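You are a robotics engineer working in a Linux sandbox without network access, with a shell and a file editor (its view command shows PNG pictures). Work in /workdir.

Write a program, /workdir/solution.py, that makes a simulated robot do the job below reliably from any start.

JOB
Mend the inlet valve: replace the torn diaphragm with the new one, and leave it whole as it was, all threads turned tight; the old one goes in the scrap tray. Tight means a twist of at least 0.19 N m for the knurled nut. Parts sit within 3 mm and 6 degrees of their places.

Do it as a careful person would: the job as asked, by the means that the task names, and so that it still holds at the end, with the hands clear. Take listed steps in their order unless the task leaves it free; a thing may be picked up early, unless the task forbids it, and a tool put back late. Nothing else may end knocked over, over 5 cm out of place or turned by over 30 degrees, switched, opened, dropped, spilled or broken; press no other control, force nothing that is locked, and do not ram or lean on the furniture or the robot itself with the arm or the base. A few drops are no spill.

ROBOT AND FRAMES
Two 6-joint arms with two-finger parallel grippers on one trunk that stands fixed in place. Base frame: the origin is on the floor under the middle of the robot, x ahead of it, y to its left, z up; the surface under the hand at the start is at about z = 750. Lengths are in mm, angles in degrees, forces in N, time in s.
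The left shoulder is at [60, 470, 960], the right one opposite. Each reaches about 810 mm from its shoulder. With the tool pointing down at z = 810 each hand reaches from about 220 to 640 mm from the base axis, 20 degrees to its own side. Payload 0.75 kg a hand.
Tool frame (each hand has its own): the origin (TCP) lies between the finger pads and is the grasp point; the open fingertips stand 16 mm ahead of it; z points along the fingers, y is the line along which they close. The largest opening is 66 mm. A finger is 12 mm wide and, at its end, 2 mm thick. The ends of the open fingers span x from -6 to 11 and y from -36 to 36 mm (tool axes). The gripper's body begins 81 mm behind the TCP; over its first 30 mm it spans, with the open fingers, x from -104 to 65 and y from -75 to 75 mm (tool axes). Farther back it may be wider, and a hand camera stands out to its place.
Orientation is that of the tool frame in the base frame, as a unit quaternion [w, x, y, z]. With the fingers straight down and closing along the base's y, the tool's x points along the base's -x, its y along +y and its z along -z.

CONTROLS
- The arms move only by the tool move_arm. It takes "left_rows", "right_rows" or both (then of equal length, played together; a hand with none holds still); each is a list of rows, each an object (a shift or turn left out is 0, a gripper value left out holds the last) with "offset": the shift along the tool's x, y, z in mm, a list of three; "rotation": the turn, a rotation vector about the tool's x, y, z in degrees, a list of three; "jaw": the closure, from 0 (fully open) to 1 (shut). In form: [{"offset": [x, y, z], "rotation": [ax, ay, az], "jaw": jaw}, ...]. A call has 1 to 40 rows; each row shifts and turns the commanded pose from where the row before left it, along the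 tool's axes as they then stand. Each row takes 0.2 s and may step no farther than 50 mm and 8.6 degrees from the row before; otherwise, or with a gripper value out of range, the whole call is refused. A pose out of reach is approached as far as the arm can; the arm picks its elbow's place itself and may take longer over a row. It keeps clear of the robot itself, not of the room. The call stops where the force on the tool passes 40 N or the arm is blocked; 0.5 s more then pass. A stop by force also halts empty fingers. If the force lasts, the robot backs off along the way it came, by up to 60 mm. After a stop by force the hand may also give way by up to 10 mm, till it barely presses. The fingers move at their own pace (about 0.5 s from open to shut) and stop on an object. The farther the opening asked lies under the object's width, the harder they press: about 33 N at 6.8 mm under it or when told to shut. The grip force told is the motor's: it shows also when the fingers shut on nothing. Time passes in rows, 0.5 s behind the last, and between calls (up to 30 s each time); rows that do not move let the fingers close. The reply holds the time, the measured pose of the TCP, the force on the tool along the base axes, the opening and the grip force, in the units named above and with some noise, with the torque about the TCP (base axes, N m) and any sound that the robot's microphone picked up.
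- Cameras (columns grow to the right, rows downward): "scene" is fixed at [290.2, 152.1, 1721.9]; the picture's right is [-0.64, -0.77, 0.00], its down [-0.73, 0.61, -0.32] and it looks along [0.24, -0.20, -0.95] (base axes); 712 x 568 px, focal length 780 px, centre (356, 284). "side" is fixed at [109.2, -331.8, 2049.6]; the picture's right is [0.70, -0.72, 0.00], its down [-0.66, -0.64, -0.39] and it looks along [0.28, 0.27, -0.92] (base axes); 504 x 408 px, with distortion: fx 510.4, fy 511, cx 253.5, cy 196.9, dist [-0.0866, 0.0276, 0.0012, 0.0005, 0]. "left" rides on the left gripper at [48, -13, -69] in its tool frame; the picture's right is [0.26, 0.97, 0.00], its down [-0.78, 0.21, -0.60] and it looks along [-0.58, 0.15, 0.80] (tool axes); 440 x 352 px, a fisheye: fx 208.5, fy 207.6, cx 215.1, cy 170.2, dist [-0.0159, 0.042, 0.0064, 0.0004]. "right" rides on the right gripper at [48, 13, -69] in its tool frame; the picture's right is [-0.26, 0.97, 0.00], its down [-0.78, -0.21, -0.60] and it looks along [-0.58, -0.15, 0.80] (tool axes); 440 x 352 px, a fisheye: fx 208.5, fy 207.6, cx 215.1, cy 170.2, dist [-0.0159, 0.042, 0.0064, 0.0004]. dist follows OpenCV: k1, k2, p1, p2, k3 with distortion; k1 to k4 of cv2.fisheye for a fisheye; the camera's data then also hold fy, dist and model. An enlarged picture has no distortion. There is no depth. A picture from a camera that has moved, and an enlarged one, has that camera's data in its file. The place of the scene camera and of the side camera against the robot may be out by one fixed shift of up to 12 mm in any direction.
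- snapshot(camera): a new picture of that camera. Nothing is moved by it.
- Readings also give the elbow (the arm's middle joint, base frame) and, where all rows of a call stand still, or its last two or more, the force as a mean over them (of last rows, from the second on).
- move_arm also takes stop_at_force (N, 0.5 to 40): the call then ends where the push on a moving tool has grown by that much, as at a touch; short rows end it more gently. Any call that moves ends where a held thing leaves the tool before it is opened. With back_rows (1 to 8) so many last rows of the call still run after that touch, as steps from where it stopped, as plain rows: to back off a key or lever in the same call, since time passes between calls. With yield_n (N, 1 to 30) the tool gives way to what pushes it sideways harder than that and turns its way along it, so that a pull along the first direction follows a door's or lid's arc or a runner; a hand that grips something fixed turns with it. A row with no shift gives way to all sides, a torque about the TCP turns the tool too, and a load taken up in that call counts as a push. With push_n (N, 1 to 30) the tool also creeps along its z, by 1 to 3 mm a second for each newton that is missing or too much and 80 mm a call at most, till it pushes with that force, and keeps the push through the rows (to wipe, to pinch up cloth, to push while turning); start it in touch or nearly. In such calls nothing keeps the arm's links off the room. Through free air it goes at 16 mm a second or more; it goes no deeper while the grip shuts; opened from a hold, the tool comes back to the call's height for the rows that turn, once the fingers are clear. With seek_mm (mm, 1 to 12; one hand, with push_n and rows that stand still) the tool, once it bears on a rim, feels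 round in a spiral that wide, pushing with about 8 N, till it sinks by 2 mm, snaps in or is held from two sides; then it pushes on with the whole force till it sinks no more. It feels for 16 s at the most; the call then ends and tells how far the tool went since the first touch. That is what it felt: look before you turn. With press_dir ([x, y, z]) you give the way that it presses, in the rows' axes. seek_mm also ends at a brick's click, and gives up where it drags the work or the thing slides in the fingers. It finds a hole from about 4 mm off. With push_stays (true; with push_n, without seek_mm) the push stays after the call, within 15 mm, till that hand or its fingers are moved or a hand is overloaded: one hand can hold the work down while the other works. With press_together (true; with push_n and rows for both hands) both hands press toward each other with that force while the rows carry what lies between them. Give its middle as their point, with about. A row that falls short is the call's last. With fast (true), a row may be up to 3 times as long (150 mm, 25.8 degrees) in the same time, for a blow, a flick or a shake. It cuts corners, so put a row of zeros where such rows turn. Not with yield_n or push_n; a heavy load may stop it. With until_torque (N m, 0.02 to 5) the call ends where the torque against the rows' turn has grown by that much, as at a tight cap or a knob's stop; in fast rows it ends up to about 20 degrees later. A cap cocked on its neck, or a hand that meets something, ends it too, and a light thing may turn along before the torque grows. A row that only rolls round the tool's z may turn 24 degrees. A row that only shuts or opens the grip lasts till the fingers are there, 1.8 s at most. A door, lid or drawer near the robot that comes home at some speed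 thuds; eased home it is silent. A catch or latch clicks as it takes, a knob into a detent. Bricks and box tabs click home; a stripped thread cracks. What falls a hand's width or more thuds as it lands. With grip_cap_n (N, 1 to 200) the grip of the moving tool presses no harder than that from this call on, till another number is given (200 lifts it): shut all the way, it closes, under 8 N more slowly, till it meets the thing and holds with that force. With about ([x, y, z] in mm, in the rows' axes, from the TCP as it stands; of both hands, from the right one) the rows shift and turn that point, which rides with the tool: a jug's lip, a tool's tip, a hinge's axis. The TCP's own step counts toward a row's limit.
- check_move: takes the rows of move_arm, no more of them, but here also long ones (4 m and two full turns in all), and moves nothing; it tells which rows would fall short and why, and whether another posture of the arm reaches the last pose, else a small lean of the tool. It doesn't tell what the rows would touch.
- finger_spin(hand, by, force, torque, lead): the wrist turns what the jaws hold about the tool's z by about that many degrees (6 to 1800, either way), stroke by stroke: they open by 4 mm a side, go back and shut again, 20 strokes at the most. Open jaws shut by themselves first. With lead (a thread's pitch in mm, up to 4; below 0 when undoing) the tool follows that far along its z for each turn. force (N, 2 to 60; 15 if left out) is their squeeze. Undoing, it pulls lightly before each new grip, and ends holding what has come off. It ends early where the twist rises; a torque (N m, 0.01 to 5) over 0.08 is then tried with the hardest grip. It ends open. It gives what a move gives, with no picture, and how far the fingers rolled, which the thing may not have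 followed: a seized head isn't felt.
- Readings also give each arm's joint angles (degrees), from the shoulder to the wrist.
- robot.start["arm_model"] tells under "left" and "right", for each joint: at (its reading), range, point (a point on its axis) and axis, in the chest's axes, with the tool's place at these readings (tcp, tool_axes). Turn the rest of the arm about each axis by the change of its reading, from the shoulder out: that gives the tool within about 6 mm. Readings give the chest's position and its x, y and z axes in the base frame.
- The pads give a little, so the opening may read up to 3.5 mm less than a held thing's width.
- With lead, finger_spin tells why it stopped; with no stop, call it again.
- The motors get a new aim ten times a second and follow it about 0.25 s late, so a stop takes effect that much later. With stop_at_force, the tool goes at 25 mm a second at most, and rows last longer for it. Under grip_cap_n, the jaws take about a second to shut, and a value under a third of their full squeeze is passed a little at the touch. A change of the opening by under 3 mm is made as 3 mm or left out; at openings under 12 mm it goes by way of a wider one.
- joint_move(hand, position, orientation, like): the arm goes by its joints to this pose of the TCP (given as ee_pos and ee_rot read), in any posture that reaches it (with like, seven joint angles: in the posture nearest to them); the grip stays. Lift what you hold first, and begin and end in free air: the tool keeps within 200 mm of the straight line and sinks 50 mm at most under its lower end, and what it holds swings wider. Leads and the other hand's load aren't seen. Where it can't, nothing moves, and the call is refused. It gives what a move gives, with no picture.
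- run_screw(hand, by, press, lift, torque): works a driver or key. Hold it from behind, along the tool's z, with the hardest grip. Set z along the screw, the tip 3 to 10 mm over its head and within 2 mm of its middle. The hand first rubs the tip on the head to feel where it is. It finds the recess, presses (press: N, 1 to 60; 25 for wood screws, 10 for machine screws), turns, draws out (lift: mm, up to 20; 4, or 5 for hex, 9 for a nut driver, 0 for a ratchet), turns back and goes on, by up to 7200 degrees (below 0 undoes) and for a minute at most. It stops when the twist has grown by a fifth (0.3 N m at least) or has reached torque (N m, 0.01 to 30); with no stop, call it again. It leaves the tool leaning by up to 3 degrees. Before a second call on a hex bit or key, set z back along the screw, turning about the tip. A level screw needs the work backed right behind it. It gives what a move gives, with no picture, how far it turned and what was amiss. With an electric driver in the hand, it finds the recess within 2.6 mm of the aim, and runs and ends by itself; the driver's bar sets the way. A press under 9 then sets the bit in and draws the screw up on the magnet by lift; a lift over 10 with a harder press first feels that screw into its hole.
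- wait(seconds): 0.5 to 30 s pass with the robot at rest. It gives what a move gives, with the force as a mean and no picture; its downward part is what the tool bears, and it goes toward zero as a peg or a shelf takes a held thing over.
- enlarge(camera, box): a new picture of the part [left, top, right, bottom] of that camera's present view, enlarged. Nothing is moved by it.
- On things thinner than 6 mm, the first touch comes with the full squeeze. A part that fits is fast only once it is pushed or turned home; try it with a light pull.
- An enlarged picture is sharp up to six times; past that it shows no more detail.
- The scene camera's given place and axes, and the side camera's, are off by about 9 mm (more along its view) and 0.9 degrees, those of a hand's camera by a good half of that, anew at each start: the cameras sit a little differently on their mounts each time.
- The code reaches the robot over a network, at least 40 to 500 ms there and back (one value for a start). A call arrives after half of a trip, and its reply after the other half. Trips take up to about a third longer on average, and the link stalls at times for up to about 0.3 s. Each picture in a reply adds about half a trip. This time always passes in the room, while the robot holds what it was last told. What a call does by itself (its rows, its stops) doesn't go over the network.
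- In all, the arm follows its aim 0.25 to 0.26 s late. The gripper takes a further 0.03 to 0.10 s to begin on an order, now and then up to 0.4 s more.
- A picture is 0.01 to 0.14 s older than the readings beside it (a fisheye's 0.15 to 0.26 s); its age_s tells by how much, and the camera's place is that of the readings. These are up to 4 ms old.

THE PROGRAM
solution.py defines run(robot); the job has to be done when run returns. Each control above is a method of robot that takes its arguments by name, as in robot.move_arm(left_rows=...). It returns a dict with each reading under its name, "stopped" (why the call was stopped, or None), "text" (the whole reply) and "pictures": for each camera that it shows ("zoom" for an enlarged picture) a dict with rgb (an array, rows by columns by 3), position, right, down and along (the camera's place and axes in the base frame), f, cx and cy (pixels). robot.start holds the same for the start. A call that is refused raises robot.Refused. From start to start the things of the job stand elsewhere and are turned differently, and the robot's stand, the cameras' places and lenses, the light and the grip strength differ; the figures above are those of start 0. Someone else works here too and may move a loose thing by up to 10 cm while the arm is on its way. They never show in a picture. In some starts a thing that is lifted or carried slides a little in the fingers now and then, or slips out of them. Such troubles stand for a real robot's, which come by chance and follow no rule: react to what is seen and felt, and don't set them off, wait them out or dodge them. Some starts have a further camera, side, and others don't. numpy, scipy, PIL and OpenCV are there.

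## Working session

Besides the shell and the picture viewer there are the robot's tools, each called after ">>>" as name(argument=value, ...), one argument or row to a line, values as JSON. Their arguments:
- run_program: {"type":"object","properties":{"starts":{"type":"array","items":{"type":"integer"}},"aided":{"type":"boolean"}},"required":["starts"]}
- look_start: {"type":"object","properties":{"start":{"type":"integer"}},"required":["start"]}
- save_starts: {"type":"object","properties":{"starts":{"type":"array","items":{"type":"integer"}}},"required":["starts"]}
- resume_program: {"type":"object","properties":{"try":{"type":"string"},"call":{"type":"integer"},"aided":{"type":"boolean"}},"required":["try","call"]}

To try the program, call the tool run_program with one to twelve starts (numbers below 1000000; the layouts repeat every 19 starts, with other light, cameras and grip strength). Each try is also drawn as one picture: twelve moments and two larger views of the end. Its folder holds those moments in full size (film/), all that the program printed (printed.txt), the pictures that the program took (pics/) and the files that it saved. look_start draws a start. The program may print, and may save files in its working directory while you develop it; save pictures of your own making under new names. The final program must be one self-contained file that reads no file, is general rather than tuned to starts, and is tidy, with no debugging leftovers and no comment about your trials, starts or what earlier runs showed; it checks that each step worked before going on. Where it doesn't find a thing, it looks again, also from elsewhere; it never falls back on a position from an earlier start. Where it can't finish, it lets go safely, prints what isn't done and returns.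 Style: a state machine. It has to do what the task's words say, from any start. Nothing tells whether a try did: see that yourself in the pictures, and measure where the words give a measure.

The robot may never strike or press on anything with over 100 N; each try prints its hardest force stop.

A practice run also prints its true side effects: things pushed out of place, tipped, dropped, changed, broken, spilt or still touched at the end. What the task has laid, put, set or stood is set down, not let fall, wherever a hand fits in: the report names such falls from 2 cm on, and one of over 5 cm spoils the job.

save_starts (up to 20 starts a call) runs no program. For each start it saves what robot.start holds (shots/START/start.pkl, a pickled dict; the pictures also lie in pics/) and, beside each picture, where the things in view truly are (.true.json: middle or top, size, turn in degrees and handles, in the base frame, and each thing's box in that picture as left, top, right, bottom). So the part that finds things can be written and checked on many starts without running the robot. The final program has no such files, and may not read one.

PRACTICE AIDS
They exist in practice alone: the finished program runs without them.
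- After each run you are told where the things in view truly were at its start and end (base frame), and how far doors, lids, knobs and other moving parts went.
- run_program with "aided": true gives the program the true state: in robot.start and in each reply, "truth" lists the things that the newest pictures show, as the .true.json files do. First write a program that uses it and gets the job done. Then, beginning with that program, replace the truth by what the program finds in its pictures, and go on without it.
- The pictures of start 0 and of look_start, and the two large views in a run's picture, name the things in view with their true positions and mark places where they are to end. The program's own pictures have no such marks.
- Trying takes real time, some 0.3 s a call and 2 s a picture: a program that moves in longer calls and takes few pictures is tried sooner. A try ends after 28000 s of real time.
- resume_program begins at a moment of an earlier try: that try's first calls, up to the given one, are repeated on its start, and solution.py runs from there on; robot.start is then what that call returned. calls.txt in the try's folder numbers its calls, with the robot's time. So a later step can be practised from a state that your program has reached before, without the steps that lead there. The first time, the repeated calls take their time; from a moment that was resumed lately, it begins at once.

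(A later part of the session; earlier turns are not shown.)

>>> run_program(
  starts=[100,101,102,103,104,105,106,107,108,109,110,111],
  aided=true,
)

```text
start 100: the program ran to its end; ended at 1143 s after 868 calls; force stops 0; side effects: none; picture: runs/043_start100/film.png
truly, at the start (base frame, mm): inlet valve body middle [448.0, -82.0, 816.0], turned -87.0 degrees; new diaphragm middle [418.0, -215.0, 770.0], turned -129.0 degrees; valve bonnet middle [448.0, -82.0, 832.0], turned -87.0 degrees; spacer ring middle [448.0, -82.0, 819.0], turned -87.0 degrees; solenoid coil middle [437.0, -83.0, 839.0], turned -87.0 degrees; yoke plate middle [448.0, -82.0, 857.0], turned -87.0 degrees; coil plug middle [413.0, -84.0, 842.0], turned -87.0 degrees; knurled nut middle [446.0, -44.0, 869.0], turned -87.0 degrees; knurled nut middle [450.0, -120.0, 869.0], turned -87.0 degrees; inlet scrap top [435.0, 162.0, 763.0], turned -97.0 degrees; scrap tray middle [435.0, 162.0, 770.0], turned -97.0 degrees; inlet valve parts board middle [470.0, -58.0, 754.0], turned -97.0 degrees; teal napkin middle [620.0, -505.0, 769.0], its own corners [[691.0, -513.0, 752.0], [665.0, -587.0, 751.0], [624.0, -536.0, 799.0], [642.0, -422.0, 751.0]], 26% lying open; inlet valve leaflet middle [754.0, -98.0, 883.0], turned -93.0 degrees
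truly, at the end (base frame, mm): inlet valve body middle [431.0, -85.0, 816.0], turned -81.0 degrees; new diaphragm middle [431.0, -85.0, 800.0], turned -8.0 degrees; valve bonnet middle [431.0, -86.0, 832.0], turned -81.0 degrees; spacer ring middle [431.0, -86.0, 819.0], turned -81.0 degrees; solenoid coil middle [419.0, -88.0, 839.0], turned -80.0 degrees; yoke plate middle [431.0, -86.0, 857.0], turned -81.0 degrees; coil plug middle [396.0, -92.0, 842.0], turned -80.0 degrees; knurled nut middle [425.0, -48.0, 869.0], turned -170.0 degrees; knurled nut middle [437.0, -123.0, 869.0], turned 177.0 degrees; torn diaphragm middle [435.0, 163.0, 774.0], turned -98.0 degrees; inlet scrap top [435.0, 162.0, 763.0], turned -97.0 degrees; scrap tray middle [435.0, 162.0, 770.0], turned -97.0 degrees; teal napkin middle [620.0, -505.0, 769.0], its own corners [[691.0, -513.0, 752.0], [665.0, -587.0, 751.0], [624.0, -536.0, 799.0], [642.0, -422.0, 751.0]], 26% lying open; green shorts middle [702.0, 479.0, 781.0], its own corners (two of the hem, then the upper outer ends) [[742.0, 525.0, 751.0], [636.0, 506.0, 751.0], [624.0, 494.0, 784.0], [699.0, 584.0, 752.0]], the middle of its top edge [622.0, 444.0, 807.0], 22% lying open
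run_nuts_down: the knurled nut is not where it was @666
The valve is mended, and the torn diaphragm lies in the scrap tray. @868
twists [0.35, 0.31]

start 101: the program ran to its end; ended at 1137 s after 884 calls; force stops 0; side effects: none; picture: runs/043_start101/film.png
truly, at the start (base frame, mm): inlet valve body middle [491.0, -140.0, 816.0], turned -83.0 degrees; new diaphragm middle [421.0, -267.0, 770.0], turned -145.0 degrees; valve bonnet middle [491.0, -140.0, 832.0], turned -83.0 degrees; solenoid coil middle [480.0, -141.0, 839.0], turned -83.0 degrees; yoke plate middle [491.0, -140.0, 857.0], turned -83.0 degrees; coil plug middle [456.0, -144.0, 842.0], turned -83.0 degrees; knurled nut middle [486.0, -102.0, 869.0], turned -83.0 degrees; knurled nut middle [496.0, -178.0, 869.0], turned -83.0 degrees; inlet scrap top [463.0, 113.0, 763.0], turned -96.0 degrees; scrap tray middle [463.0, 113.0, 770.0], turned -96.0 degrees; inlet valve parts board middle [498.0, -108.0, 754.0], turned -96.0 degrees; teal napkin middle [619.0, -556.0, 769.0], its own corners [[691.0, -564.0, 752.0], [665.0, -637.0, 751.0], [624.0, -586.0, 799.0], [642.0, -472.0, 751.0]], 26% lying open
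truly, at the end (base frame, mm): inlet valve body middle [484.0, -139.0, 816.0], turned -78.0 degrees; new diaphragm middle [485.0, -139.0, 800.0], turned -22.0 degrees; valve bonnet middle [485.0, -138.0, 832.0], turned -78.0 degrees; spacer ring middle [484.0, -139.0, 819.0], turned -79.0 degrees; solenoid coil middle [474.0, -140.0, 839.0], turned -79.0 degrees; yoke plate middle [484.0, -139.0, 857.0], turned -78.0 degrees; coil plug middle [450.0, -144.0, 842.0], turned -79.0 degrees; knurled nut middle [477.0, -102.0, 869.0], turned 176.0 degrees; knurled nut middle [492.0, -176.0, 869.0], turned 136.0 degrees; torn diaphragm middle [463.0, 112.0, 774.0], turned -96.0 degrees; inlet scrap top [463.0, 113.0, 763.0], turned -96.0 degrees; teal napkin middle [619.0, -556.0, 769.0], its own corners [[691.0, -564.0, 752.0], [665.0, -637.0, 751.0], [624.0, -586.0, 799.0], [642.0, -472.0, 751.0]], 26% lying open; scrap tray middle [463.0, 113.0, 770.0], turned -96.0 degrees; inlet valve parts board middle [498.0, -108.0, 754.0], turned -96.0 degrees; green shorts middle [702.0, 428.0, 781.0], its own corners (two of the hem, then the upper outer ends) [[743.0, 475.0, 751.0], [636.0, 455.0, 751.0], [624.0, 444.0, 784.0], [699.0, 534.0, 752.0]], the middle of its top edge [622.0, 394.0, 807.0], 22% lying open
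The valve is mended, and the torn diaphragm lies in the scrap tray. @884
twists [0.3, 0.31]

start 102: the program ran to its end; ended at 1420 s after 921 calls; force stops 0; side effects: none; picture: runs/043_start102/film.png
truly, at the start (base frame, mm): inlet valve body middle [457.0, 55.0, 816.0], turned -91.0 degrees; new diaphragm middle [411.0, -187.0, 770.0], turned 10.0 degrees; valve bonnet middle [457.0, 55.0, 832.0], turned -91.0 degrees; spacer ring middle [457.0, 55.0, 819.0], turned -91.0 degrees; solenoid coil middle [446.0, 56.0, 839.0], turned -91.0 degrees; yoke plate middle [457.0, 55.0, 857.0], turned -91.0 degrees; coil plug middle [422.0, 56.0, 842.0], turned -91.0 degrees; knurled nut middle [458.0, 93.0, 869.0], turned -91.0 degrees; knurled nut middle [457.0, 17.0, 869.0], turned -91.0 degrees; inlet scrap top [423.0, 244.0, 763.0], turned -93.0 degrees; scrap tray middle [423.0, 244.0, 770.0], turned -93.0 degrees; inlet valve parts board middle [470.0, 25.0, 754.0], turned -93.0 degrees
truly, at the end (base frame, mm): inlet valve body middle [453.0, 57.0, 816.0], turned -89.0 degrees; new diaphragm middle [453.0, 56.0, 800.0], turned 1.0 degrees; valve bonnet middle [454.0, 57.0, 832.0], turned -89.0 degrees; spacer ring middle [454.0, 57.0, 819.0], turned -89.0 degrees; solenoid coil middle [443.0, 57.0, 839.0], turned -90.0 degrees; yoke plate middle [454.0, 57.0, 857.0], turned -89.0 degrees; coil plug middle [419.0, 57.0, 842.0], turned -90.0 degrees; knurled nut middle [452.0, 95.0, 869.0], turned 177.0 degrees; knurled nut middle [454.0, 19.0, 869.0], turned 158.0 degrees; torn diaphragm middle [422.0, 245.0, 774.0], turned -4.0 degrees; inlet scrap top [423.0, 244.0, 763.0], turned -93.0 degrees; scrap tray middle [423.0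, 244.0, 770.0], turned -93.0 degrees; teal napkin middle [620.0, -455.0, 769.0], its own corners [[691.0, -463.0, 752.0], [665.0, -537.0, 751.0], [624.0, -486.0, 799.0], [642.0, -372.0, 751.0]], 26% lying open; green shorts middle [702.0, 529.0, 781.0], its own corners (two of the hem, then the upper outer ends) [[742.0, 575.0, 751.0], [636.0, 556.0, 751.0], [624.0, 544.0, 784.0], [699.0, 634.0, 752.0]], the middle of its top edge [622.0, 494.0, 807.0], 22% lying open
The valve is mended, and the torn diaphragm lies in the scrap tray. @921
twists [0.38, 0.35]

start 103: the program ran to its end; ended at 1372 s after 1008 calls; force stops 0; side effects: none; picture: runs/043_start103/film.png
truly, at the start (base frame, mm): inlet valve body middle [567.0, -200.0, 816.0], turned -128.0 degrees; new diaphragm middle [435.0, -279.0, 767.0], turned -160.0 degrees; valve bonnet middle [567.0, -200.0, 832.0], turned -128.0 degrees; spacer ring middle [567.0, -200.0, 819.0], turned -128.0 degrees; solenoid coil middle [558.0, -193.0, 839.0], turned -128.0 degrees; yoke plate middle [567.0, -200.0, 857.0], turned -128.0 degrees; coil plug middle [539.0, -178.0, 842.0], turned -128.0 degrees; knurled nut middle [590.0, -170.0, 869.0], turned -128.0 degrees; knurled nut middle [544.0, -230.0, 869.0], turned -128.0 degrees; inlet scrap top [500.0, 85.0, 763.0], turned -90.0 degrees; scrap tray middle [500.0, 85.0, 770.0], turned -90.0 degrees; inlet valve parts board middle [560.0, -130.0, 754.0], turned -90.0 degrees
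truly, at the end (base frame, mm): inlet valve body middle [563.0, -203.0, 816.0], turned -129.0 degrees; new diaphragm middle [563.0, -203.0, 800.0], turned -127.0 degrees; valve bonnet middle [563.0, -203.0, 832.0], turned -129.0 degrees; spacer ring middle [563.0, -203.0, 819.0], turned -129.0 degrees; solenoid coil middle [554.0, -196.0, 839.0], turned -129.0 degrees; yoke plate middle [563.0, -202.0, 857.0], turned -129.0 degrees; coil plug middle [536.0, -181.0, 842.0], turned -129.0 degrees; knurled nut middle [587.0, -173.0, 869.0], turned 132.0 degrees; knurled nut middle [539.0, -233.0, 869.0], turned 115.0 degrees; torn diaphragm middle [502.0, 85.0, 774.0], turned -91.0 degrees; inlet scrap top [500.0, 85.0, 763.0], turned -90.0 degrees
run_nuts_down: the knurled nut is not where it was @658
The valve is mended, and the torn diaphragm lies in the scrap tray. @1008
twists [0.35, 0.38]

start 104: the program ran to its end; ended at 1261 s after 977 calls; force stops 0; side effects: none; picture: runs/043_start104/film.png
truly, at the start (base frame, mm): inlet valve body middle [469.0, 47.0, 816.0], turned -75.0 degrees; new diaphragm middle [482.0, -122.0, 770.0], turned -99.0 degrees; valve bonnet middle [469.0, 47.0, 832.0], turned -75.0 degrees; spacer ring middle [469.0, 47.0, 819.0], turned -75.0 degrees; solenoid coil middle [458.0, 44.0, 839.0], turned -75.0 degrees; yoke plate middle [469.0, 47.0, 857.0], turned -75.0 degrees; coil plug middle [435.0, 38.0, 842.0], turned -75.0 degrees; knurled nut middle [459.0, 84.0, 869.0], turned -75.0 degrees; knurled nut middle [479.0, 11.0, 869.0], turned -75.0 degrees; inlet scrap top [459.0, 272.0, 763.0], turned -96.0 degrees; scrap tray middle [459.0, 272.0, 770.0], turned -96.0 degrees; inlet valve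 parts board middle [498.0, 52.0, 754.0], turned -96.0 degrees
truly, at the end (base frame, mm): inlet valve body middle [462.0, 48.0, 816.0], turned -73.0 degrees; new diaphragm middle [462.0, 48.0, 800.0], turned -92.0 degrees; valve bonnet middle [463.0, 48.0, 832.0], turned -74.0 degrees; spacer ring middle [463.0, 48.0, 819.0], turned -74.0 degrees; solenoid coil middle [452.0, 44.0, 839.0], turned -74.0 degrees; yoke plate middle [462.0, 48.0, 857.0], turned -73.0 degrees; coil plug middle [430.0, 38.0, 842.0], turned -74.0 degrees; knurled nut middle [451.0, 85.0, 869.0], turned 157.0 degrees; knurled nut middle [473.0, 12.0, 869.0], turned 170.0 degrees; torn diaphragm middle [457.0, 275.0, 774.0], turned -5.0 degrees; inlet scrap top [459.0, 273.0, 763.0], turned -96.0 degrees; scrap tray middle [459.0, 273.0, 770.0], turned -96.0 degrees; teal napkin middle [619.0, -406.0, 769.0], its own corners [[691.0, -414.0, 752.0], [665.0, -487.0, 751.0], [624.0, -436.0, 799.0], [642.0, -322.0, 751.0]], 26% lying open
strip: the yoke has slipped out of the fingers @352
The valve is mended, and the torn diaphragm lies in the scrap tray. @977
twists [0.37, 0.36]

start 105: the program ran to its end; ended at 811 s after 536 calls; force stops 0; side effects: none; picture: runs/043_start105/film.png
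truly, at the start (base frame, mm): inlet valve body middle [438.0, -17.0, 816.0], turned -96.0 degrees; new diaphragm middle [453.0, -206.0, 770.0], turned 138.0 degrees; valve bonnet middle [438.0, -17.0, 832.0], turned -96.0 degrees; spacer ring middle [438.0, -17.0, 819.0], turned -96.0 degrees; solenoid coil middle [427.0, -16.0, 839.0], turned -96.0 degrees; yoke plate middle [438.0, -17.0, 857.0], turned -96.0 degrees; coil plug middle [404.0, -13.0, 842.0], turned -96.0 degrees; knurled nut middle [442.0, 21.0, 869.0], turned -96.0 degrees; knurled nut middle [434.0, -55.0, 869.0], turned -96.0 degrees; inlet scrap top [417.0, 146.0, 763.0], turned -92.0 degrees; scrap tray middle [417.0, 146.0, 770.0], turned -92.0 degrees; inlet valve parts board middle [471.0, -71.0, 754.0], turned -92.0 degrees
truly, at the end (base frame, mm): inlet valve body middle [401.0, -56.0, 816.0], turned -90.0 degrees; new diaphragm middle [452.0, -207.0, 770.0], turned 138.0 degrees; valve bonnet middle [401.0, -56.0, 832.0], turned -90.0 degrees; spacer ring middle [402.0, -56.0, 819.0], turned -90.0 degrees; solenoid coil middle [390.0, -56.0, 839.0], turned -90.0 degrees; yoke plate middle [426.0, -168.0, 763.0], turned -162.0 degrees; coil plug middle [367.0, -56.0, 842.0], turned -90.0 degrees; knurled nut middle [513.0, -263.0, 766.0], turned -27.0 degrees; knurled nut middle [308.0, -259.0, 757.0], turned 1.0 degrees; inlet scrap top [416.0, 144.0, 763.0], turned -92.0 degrees; scrap tray middle [416.0, 144.0, 770.0], turned -92.0 degrees; teal napkin middle [620.0, -505.0, 769.0], its own corners [[691.0, -513.0, 752.0], [665.0, -587.0, 751.0], [624.0, -536.0, 799.0], [642.0, -422.0, 751.0]], 26% lying open; green shorts middle [702.0, 479.0, 781.0], its own corners (two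 of the hem, then the upper outer ends) [[742.0, 525.0, 751.0], [636.0, 506.0, 751.0], [624.0, 494.0, 784.0], [699.0, 584.0, 752.0]], the middle of its top edge [622.0, 444.0, 807.0], 22% lying open
strip: the yoke has slipped out of the fingers @333
strip: the right arm was stopped on its way: stopped in row 7 (right hand): the held thing left the tool; the commanded pose is now the measured one @356
recovering: the valve is not to be found @377
strip: the grip on the yoke is 18.6 mm wide @385
recovering: the valve is not to be found @406
strip: the grip on the yoke is 18.6 mm wide @413
recovering: the valve is not to be found @435
strip: the grip on the yoke is 18.6 mm wide @443
recovering: the valve is not to be found @464
strip: the grip on the yoke is 18.6 mm wide @472
recovering: the valve is not to be found @493
strip: the grip on the yoke is 18.6 mm wide @500
recovering: the valve is not to be found @523
strip: the grip on the yoke is 18.6 mm wide @530
Not done: strip is given up. @530
Not done: the new diaphragm is not fitted; the bonnet is not fitted; the coil is not fitted; the yoke is not fitted; the nuts are not tightened; the torn diaphragm is not in the scrap tray. @536
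twists []

start 106: the program ran to its end; ended at 1470 s after 1000 calls; force stops 0; side effects: none; picture: runs/043_start106/film.png
truly, at the start (base frame, mm): inlet valve body middle [476.0, 47.0, 816.0], turned -102.0 degrees; new diaphragm middle [421.0, -160.0, 770.0], turned -118.0 degrees; valve bonnet middle [476.0, 47.0, 832.0], turned -102.0 degrees; spacer ring middle [476.0, 47.0, 819.0], turned -102.0 degrees; solenoid coil middle [465.0, 49.0, 839.0], turned -102.0 degrees; yoke plate middle [476.0, 47.0, 857.0], turned -102.0 degrees; coil plug middle [442.0, 54.0, 842.0], turned -102.0 degrees; knurled nut middle [484.0, 84.0, 869.0], turned -102.0 degrees; knurled nut middle [469.0, 10.0, 869.0], turned -102.0 degrees; inlet scrap top [428.0, 200.0, 763.0], turned -87.0 degrees; scrap tray middle [428.0, 200.0, 770.0], turned -87.0 degrees; inlet valve parts board middle [500.0, -11.0, 754.0], turned -87.0 degrees
truly, at the end (base frame, mm): inlet valve body middle [473.0, 53.0, 816.0], turned -100.0 degrees; new diaphragm middle [473.0, 53.0, 800.0], turned -145.0 degrees; valve bonnet middle [473.0, 52.0, 832.0], turned -100.0 degrees; spacer ring middle [474.0, 52.0, 819.0], turned -100.0 degrees; solenoid coil middle [462.0, 54.0, 839.0], turned -100.0 degrees; yoke plate middle [473.0, 53.0, 857.0], turned -100.0 degrees; coil plug middle [439.0, 58.0, 842.0], turned -100.0 degrees; knurled nut middle [479.0, 90.0, 869.0], turned 178.0 degrees; knurled nut middle [466.0, 15.0, 869.0], turned 121.0 degrees; torn diaphragm middle [429.0, 199.0, 774.0], turned 3.0 degrees; inlet scrap top [428.0, 202.0, 763.0], turned -88.0 degrees; scrap tray middle [428.0, 202.0, 770.0], turned -88.0 degrees; teal napkin middle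 [619.0, -456.0, 769.0], its own corners [[691.0, -464.0, 752.0], [665.0, -537.0, 751.0], [624.0, -486.0, 799.0], [642.0, -372.0, 751.0]], 26% lying open; green shorts middle [702.0, 528.0, 781.0], its own corners (two of the hem, then the upper outer ends) [[743.0, 575.0, 751.0], [636.0, 555.0, 751.0], [624.0, 544.0, 784.0], [699.0, 634.0, 752.0]], the middle of its top edge [622.0, 494.0, 807.0], 22% lying open
The valve is mended, and the torn diaphragm lies in the scrap tray. @1000
twists [0.3, 0.38]

start 107: the program ran to its end; ended at 1507 s after 943 calls; force stops 0; side effects: none; picture: runs/043_start107/film.png
truly, at the start (base frame, mm): inlet valve body middle [479.0, -56.0, 816.0], turned -72.0 degrees; new diaphragm middle [500.0, -266.0, 770.0], turned 40.0 degrees; valve bonnet middle [479.0, -56.0, 832.0], turned -72.0 degrees; spacer ring middle [479.0, -56.0, 819.0], turned -72.0 degrees; solenoid coil middle [468.0, -60.0, 839.0], turned -72.0 degrees; yoke plate middle [479.0, -56.0, 857.0], turned -72.0 degrees; coil plug middle [445.0, -67.0, 842.0], turned -72.0 degrees; knurled nut middle [467.0, -20.0, 869.0], turned -72.0 degrees; knurled nut middle [490.0, -93.0, 869.0], turned -72.0 degrees; inlet scrap top [401.0, 183.0, 763.0], turned -83.0 degrees; scrap tray middle [401.0, 183.0, 770.0], turned -83.0 degrees; inlet valve parts board middle [487.0, -23.0, 754.0], turned -83.0 degrees; inlet valve leaflet middle [783.0, -78.0, 883.0], turned -91.0 degrees
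truly, at the end (base frame, mm): inlet valve body middle [475.0, -60.0, 816.0], turned -73.0 degrees; new diaphragm middle [475.0, -60.0, 800.0], turned 125.0 degrees; valve bonnet middle [475.0, -60.0, 832.0], turned -73.0 degrees; spacer ring middle [475.0, -60.0, 819.0], turned -74.0 degrees; solenoid coil middle [464.0, -63.0, 839.0], turned -73.0 degrees; yoke plate middle [475.0, -60.0, 857.0], turned -73.0 degrees; coil plug middle [442.0, -70.0, 842.0], turned -73.0 degrees; knurled nut middle [464.0, -24.0, 869.0], turned 161.0 degrees; knurled nut middle [486.0, -97.0, 869.0], turned -171.0 degrees; torn diaphragm middle [400.0, 182.0, 774.0], turned -114.0 degrees; inlet scrap top [401.0, 183.0, 763.0], turned -83.0 degrees; scrap tray middle [401.0, 183.0, 770.0], turned -83.0 degrees; teal napkin middle [619.0, -506.0, 769.0], its own corners [[691.0, -514.0, 752.0], [665.0, -587.0, 751.0], [624.0, -536.0, 799.0], [642.0, -422.0, 751.0]], 26% lying open; green shorts middle [702.0, 478.0, 781.0], its own corners (two of the hem, then the upper outer ends) [[743.0, 525.0, 751.0], [636.0, 505.0, 751.0], [624.0, 494.0, 784.0], [699.0, 584.0, 752.0]], the middle of its top edge [622.0, 444.0, 807.0], 22% lying open
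The valve is mended, and the torn diaphragm lies in the scrap tray. @943
twists [0.35, 0.32]

start 108: the program ran to its end; ended at 1433 s after 934 calls; force stops 0; side effects: none; picture: runs/043_start108/film.png
truly, at the start (base frame, mm): inlet valve body middle [492.0, -106.0, 816.0], turned -116.0 degrees; new diaphragm middle [487.0, -376.0, 770.0], turned 169.0 degrees; valve bonnet middle [492.0, -106.0, 832.0], turned -116.0 degrees; spacer ring middle [492.0, -106.0, 819.0], turned -116.0 degrees; solenoid coil middle [481.0, -101.0, 839.0], turned -116.0 degrees; yoke plate middle [492.0, -106.0, 857.0], turned -116.0 degrees; coil plug middle [460.0, -90.0, 842.0], turned -116.0 degrees; knurled nut middle [508.0, -72.0, 869.0], turned -116.0 degrees; knurled nut middle [475.0, -140.0, 869.0], turned -116.0 degrees; inlet scrap top [448.0, 85.0, 763.0], turned -90.0 degrees; scrap tray middle [448.0, 85.0, 770.0], turned -90.0 degrees; inlet valve parts board middle [507.0, -130.0, 754.0], turned -90.0 degrees
truly, at the end (base frame, mm): inlet valve body middle [489.0, -110.0, 816.0], turned -116.0 degrees; new diaphragm middle [489.0, -109.0, 800.0], turned -110.0 degrees; valve bonnet middle [489.0, -109.0, 832.0], turned -116.0 degrees; spacer ring middle [489.0, -108.0, 819.0], turned -116.0 degrees; solenoid coil middle [479.0, -103.0, 839.0], turned -116.0 degrees; yoke plate middle [489.0, -109.0, 857.0], turned -116.0 degrees; coil plug middle [458.0, -93.0, 842.0], turned -116.0 degrees; knurled nut middle [506.0, -75.0, 869.0], turned 150.0 degrees; knurled nut middle [473.0, -144.0, 869.0], turned 116.0 degrees; torn diaphragm middle [446.0, 85.0, 774.0], turned -120.0 degrees; inlet scrap top [448.0, 85.0,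 763.0], turned -90.0 degrees; teal napkin middle [619.0, -606.0, 769.0], its own corners [[691.0, -614.0, 752.0], [665.0, -687.0, 751.0], [624.0, -636.0, 799.0], [642.0, -522.0, 751.0]], 26% lying open; inlet valve parts board middle [506.0, -130.0, 754.0], turned -90.0 degrees; green shorts middle [702.0, 378.0, 781.0], its own corners (two of the hem, then the upper outer ends) [[743.0, 425.0, 751.0], [636.0, 405.0, 751.0], [624.0, 394.0, 784.0], [699.0, 484.0, 752.0]], the middle of its top edge [622.0, 344.0, 807.0], 22% lying open; scrap tray middle [448.0, 85.0, 770.0], turned -90.0 degrees
The valve is mended, and the torn diaphragm lies in the scrap tray. @934
twists [0.33, 0.4]

start 109: the program ran to its end; ended at 1103 s after 785 calls; force stops 0; side effects: none; picture: runs/043_start109/film.png
truly, at the start (base frame, mm): inlet valve body middle [501.0, -84.0, 816.0], turned -128.0 degrees; new diaphragm middle [466.0, -266.0, 770.0], turned -45.0 degrees; valve bonnet middle [501.0, -84.0, 832.0], turned -128.0 degrees; spacer ring middle [501.0, -84.0, 819.0], turned -128.0 degrees; solenoid coil middle [492.0, -77.0, 839.0], turned -128.0 degrees; yoke plate middle [501.0, -84.0, 857.0], turned -128.0 degrees; coil plug middle [474.0, -63.0, 842.0], turned -128.0 degrees; knurled nut middle [525.0, -54.0, 869.0], turned -128.0 degrees; knurled nut middle [478.0, -114.0, 869.0], turned -128.0 degrees; inlet scrap top [452.0, 174.0, 763.0], turned -90.0 degrees; scrap tray middle [452.0, 174.0, 770.0], turned -90.0 degrees; inlet valve parts board middle [511.0, -41.0, 754.0], turned -90.0 degrees
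truly, at the end (base frame, mm): inlet valve body middle [464.0, -139.0, 816.0], turned -126.0 degrees; new diaphragm middle [464.0, -139.0, 800.0], turned -6.0 degrees; valve bonnet middle [464.0, -139.0, 832.0], turned -126.0 degrees; spacer ring middle [463.0, -139.0, 819.0], turned -127.0 degrees; solenoid coil middle [455.0, -132.0, 839.0], turned -127.0 degrees; yoke plate middle [464.0, -139.0, 858.0], turned -126.0 degrees; coil plug middle [436.0, -118.0, 842.0], turned -127.0 degrees; knurled nut middle [381.0, -378.0, 763.0], turned -17.0 degrees; knurled nut middle [356.0, -46.0, 757.0], turned 5.0 degrees; torn diaphragm middle [274.0, -46.0, 761.0], turned -121.0 degrees; inlet scrap top [450.0, 171.0, 763.0], turned -90.0 degrees; scrap tray middle [450.0, 171.0, 770.0], turned -90.0 degrees; teal napkin middle [619.0, -506.0, 769.0], its own corners [[691.0, -514.0, 752.0], [665.0, -587.0, 751.0], [624.0, -536.0, 799.0], [642.0, -422.0, 751.0]], 26% lying open; green shorts middle [702.0, 478.0, 781.0], its own corners (two of the hem, then the upper outer ends) [[743.0, 525.0, 751.0], [636.0, 505.0, 751.0], [624.0, 494.0, 784.0], [699.0, 584.0, 752.0]], the middle of its top edge [622.0, 444.0, 807.0], 22% lying open
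run_nuts_down: the knurled nut has slipped out of the fingers @657
run_nuts_down: the right arm does not reach far enough @741
run_nuts_down: the right arm does not reach far enough @748
run_nuts_down: the right arm does not reach far enough @755
run_nuts_down: the right arm does not reach far enough @762
run_nuts_down: the right arm does not reach far enough @769
run_nuts_down: the right arm does not reach far enough @776
run_nuts_down: the right arm does not reach far enough @783
Not done: run_nuts_down is given up. @783
Not done: the nuts are not tightened; the torn diaphragm is not in the scrap tray. @785
twists []

start 110: the program ran to its end; ended at 1146 s after 875 calls; force stops 0; side effects: none; picture: runs/043_start110/film.png
truly, at the start (base frame, mm): inlet valve body middle [437.0, -82.0, 816.0], turned -88.0 degrees; new diaphragm middle [426.0, -198.0, 770.0], turned -97.0 degrees; valve bonnet middle [437.0, -82.0, 832.0], turned -88.0 degrees; spacer ring middle [437.0, -82.0, 819.0], turned -88.0 degrees; solenoid coil middle [426.0, -82.0, 839.0], turned -88.0 degrees; yoke plate middle [437.0, -82.0, 857.0], turned -88.0 degrees; coil plug middle [402.0, -83.0, 842.0], turned -88.0 degrees; knurled nut middle [436.0, -44.0, 869.0], turned -88.0 degrees; knurled nut middle [438.0, -120.0, 869.0], turned -88.0 degrees; inlet scrap top [412.0, 194.0, 763.0], turned -92.0 degrees; scrap tray middle [412.0, 194.0, 770.0], turned -92.0 degrees; inlet valve parts board middle [466.0, -23.0, 754.0], turned -92.0 degrees
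truly, at the end (base frame, mm): inlet valve body middle [432.0, -81.0, 816.0], turned -86.0 degrees; new diaphragm middle [432.0, -81.0, 800.0], turned -48.0 degrees; valve bonnet middle [432.0, -81.0, 832.0], turned -86.0 degrees; spacer ring middle [432.0, -81.0, 819.0], turned -87.0 degrees; solenoid coil middle [421.0, -81.0, 839.0], turned -86.0 degrees; yoke plate middle [432.0, -81.0, 857.0], turned -87.0 degrees; coil plug middle [397.0, -83.0, 842.0], turned -86.0 degrees; knurled nut middle [429.0, -43.0, 869.0], turned 170.0 degrees; knurled nut middle [434.0, -119.0, 869.0], turned 149.0 degrees; torn diaphragm middle [416.0, 193.0, 774.0], turned -91.0 degrees; inlet scrap top [413.0, 194.0, 763.0], turned -92.0 degrees; scrap tray middle [413.0, 194.0, 770.0], turned -92.0 degrees; teal napkin middle [620.0, -505.0, 769.0], its own corners [[691.0, -513.0, 752.0], [665.0, -587.0, 751.0], [624.0, -536.0, 799.0], [642.0, -422.0, 751.0]], 26% lying open; green shorts middle [702.0, 479.0, 781.0], its own corners (two of the hem, then the upper outer ends) [[742.0, 525.0, 751.0], [636.0, 506.0, 751.0], [624.0, 494.0, 784.0], [699.0, 584.0, 752.0]], the middle of its top edge [622.0, 444.0, 807.0], 22% lying open
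The valve is mended, and the torn diaphragm lies in the scrap tray. @875
twists [0.31, 0.29]

start 111: the program ran to its end; ended at 1206 s after 944 calls; force stops 0; side effects: none; picture: runs/043_start111/film.png
truly, at the start (base frame, mm): inlet valve body middle [445.0, -32.0, 816.0], turned -76.0 degrees; new diaphragm middle [411.0, 134.0, 770.0], turned 66.0 degrees; valve bonnet middle [445.0, -32.0, 832.0], turned -76.0 degrees; spacer ring middle [445.0, -32.0, 819.0], turned -76.0 degrees; solenoid coil middle [433.0, -35.0, 839.0], turned -76.0 degrees; yoke plate middle [445.0, -32.0, 857.0], turned -76.0 degrees; coil plug middle [411.0, -40.0, 842.0], turned -76.0 degrees; knurled nut middle [435.0, 5.0, 869.0], turned -76.0 degrees; knurled nut middle [454.0, -69.0, 869.0], turned -76.0 degrees; inlet scrap top [408.0, 238.0, 763.0], turned -89.0 degrees; inlet valve parts board middle [471.0, 24.0, 754.0], turned -89.0 degrees; scrap tray middle [408.0, 238.0, 770.0], turned -89.0 degrees
truly, at the end (base frame, mm): inlet valve body middle [442.0, -29.0, 816.0], turned -76.0 degrees; new diaphragm middle [442.0, -29.0, 800.0], turned 94.0 degrees; valve bonnet middle [442.0, -30.0, 832.0], turned -76.0 degrees; spacer ring middle [442.0, -30.0, 819.0], turned -76.0 degrees; solenoid coil middle [432.0, -33.0, 839.0], turned -76.0 degrees; yoke plate middle [442.0, -30.0, 857.0], turned -76.0 degrees; coil plug middle [409.0, -39.0, 842.0], turned -76.0 degrees; knurled nut middle [433.0, 8.0, 869.0], turned -169.0 degrees; knurled nut middle [451.0, -66.0, 869.0], turned 164.0 degrees; torn diaphragm middle [407.0, 239.0, 774.0], turned -90.0 degrees; inlet scrap top [408.0, 237.0, 763.0], turned -89.0 degrees; scrap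 tray middle [408.0, 237.0, 770.0], turned -89.0 degrees; teal napkin middle [620.0, -455.0, 769.0], its own corners [[691.0, -463.0, 752.0], [665.0, -537.0, 751.0], [624.0, -486.0, 799.0], [642.0, -372.0, 751.0]], 26% lying open; green shorts middle [702.0, 529.0, 781.0], its own corners (two of the hem, then the upper outer ends) [[742.0, 575.0, 751.0], [636.0, 556.0, 751.0], [624.0, 544.0, 784.0], [699.0, 634.0, 752.0]], the middle of its top edge [622.0, 494.0, 807.0], 22% lying open
The valve is mended, and the torn diaphragm lies in the scrap tray. @944
twists [0.35, 0.43]
```

```bash
cd /workdir && cat exp/tr.sh; exp/tr.sh 043_start105 318 390 | cut -c1-400 | head -120
```

```text
#!/bin/bash
# tr.sh run from to : compact trace
awk -v a=$2 -v b=$3 '$1>=a && $1<=b' /workdir/runs/$1/trace.txt | grep -v "${4:-height\|jaw}" | sed 's/knurled //; s/  */ /g; s/\[ /[/; s/-0\.\([] ]\)/0\1/g; s/\([0-9]\)\.\([] ]\)/\1\2/g' | cut -c1-100 | awk '/ roll /{printf "%s/%s ", $3,$7; next}{print}'
 319 sink left 4.8 [0.2 -0.1] F 23.1
 323 see#73 r nut 0.88 n155 [-0.1 0.5 0.9 0.1 0 0 ]
 323 === STATE strip t 514
 323 PICK right yoke t 514
 327 see#74 r valve 0.86 n488 [0.2 1.5 0.4 0.3 -0.2 0 ]
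 329 see#75 r valve 0.83 n476 [0.5 -0.1 -0.4 0.1 -0.2 -0.1]
 330 settle [0.8 0.3 -0.1]
 333 STOP stopped in row 5 (right hand): the held thing left the tool; the commanded pose is now the
 333 PRINT strip: the yoke has slipped out of the fingers
 333 RECOVER yoke
 340 see#76 r valve 0.88 n245 [0 0.7 0.6 0.1 -0.1 -0.1]
 343 see#77 r yoke 0.85 n160 [-0.4 -0.4 0.4 0.3 -0.5 -0.3]
 343 sits True [-0.4 -0.4 0.4 0.3 -0.5 -0.3]
 343 === STATE strip t 542
 343 PICK right yoke t 542
 346 see#78 r valve 0.83 n484 [0.2 -0.3 0.4 0.1 -0.2 0.1]
 348 see#79 r valve 0.83 n477 [0 0 0.1 0.1 -0.1 -0.1]
 349 settle [0.3 0 0 ]
 353 see#80 r yoke@hand 0.79 n221 [-0.1 0.1 0.5 -0.1 -0.1 -0.2]
 353 spot yoke [424 -304 757]
 353 SET_DOWN right yoke t 557
 356 STOP stopped in row 7 (right hand): the held thing left the tool; the commanded pose is now the
 356 SOUND heard: thud
 356 PRINT strip: the right arm was stopped on its way: stopped in row 7 (right hand): the held thin
 356 RECOVER None
 363 see#81 r valve 0.55 n153 [-0.4 0.3 0.3 0.1 0.2 0.1]
 364 see#82 r valve 0.11 n42 [9.3 2.8 -2 0.4 2.5 -0.6]
 365 see#83 r valve 0.12 n45 [-5.3 -11.8 -0.3 1.4 0.4 -19.9]
 369 see#84 r valve 0.52 n172 [-7.7 -0.2 -1.5 -0.4 0.6 0 ]
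 370 see#85 r valve 0.15 n60 [-2.7 1.1 0.3 -0.4 0.7 10.3]
 371 see#86 r valve 0.12 n41 [-2.9 -3.5 -0.2 0 -0.7 0.5]
 375 see#87 r valve 0.57 n192 [6.1 0.1 -0.3 -0.1 0.2 0.1]
 376 see#88 r valve 0.11 n49 [4 -2.5 -0.3 0.6 -1.9 -4.7]
 377 see#89 r valve 0.09 n45 [-3 -0.9 -1.3 3 -0.3 3.6]
 377 PRINT recovering: the valve is not to be found
 377 === STATE strip t 586
 377 PICK right yoke t 586
 380 see#90 r valve 0.56 n330 [0.1 0 -0.2 0.1 0.2 0 ]
 380 see#91 r valve 0.56 n329 [0.1 0 -0.2 0.1 0.2 0 ]
 382 see#92 r valve 0.52 n313 [0.9 -0.5 -0.9 -0.1 0.1 0 ]
 382 see#93 r valve 0.53 n319 [0.9 -0.5 -1 -0.2 0.1 0 ]
 384 settle [-0.7 -0.3 0.7]
 385 PRINT strip: the grip on the yoke is 18.6 mm wide
 385 RECOVER yoke
```

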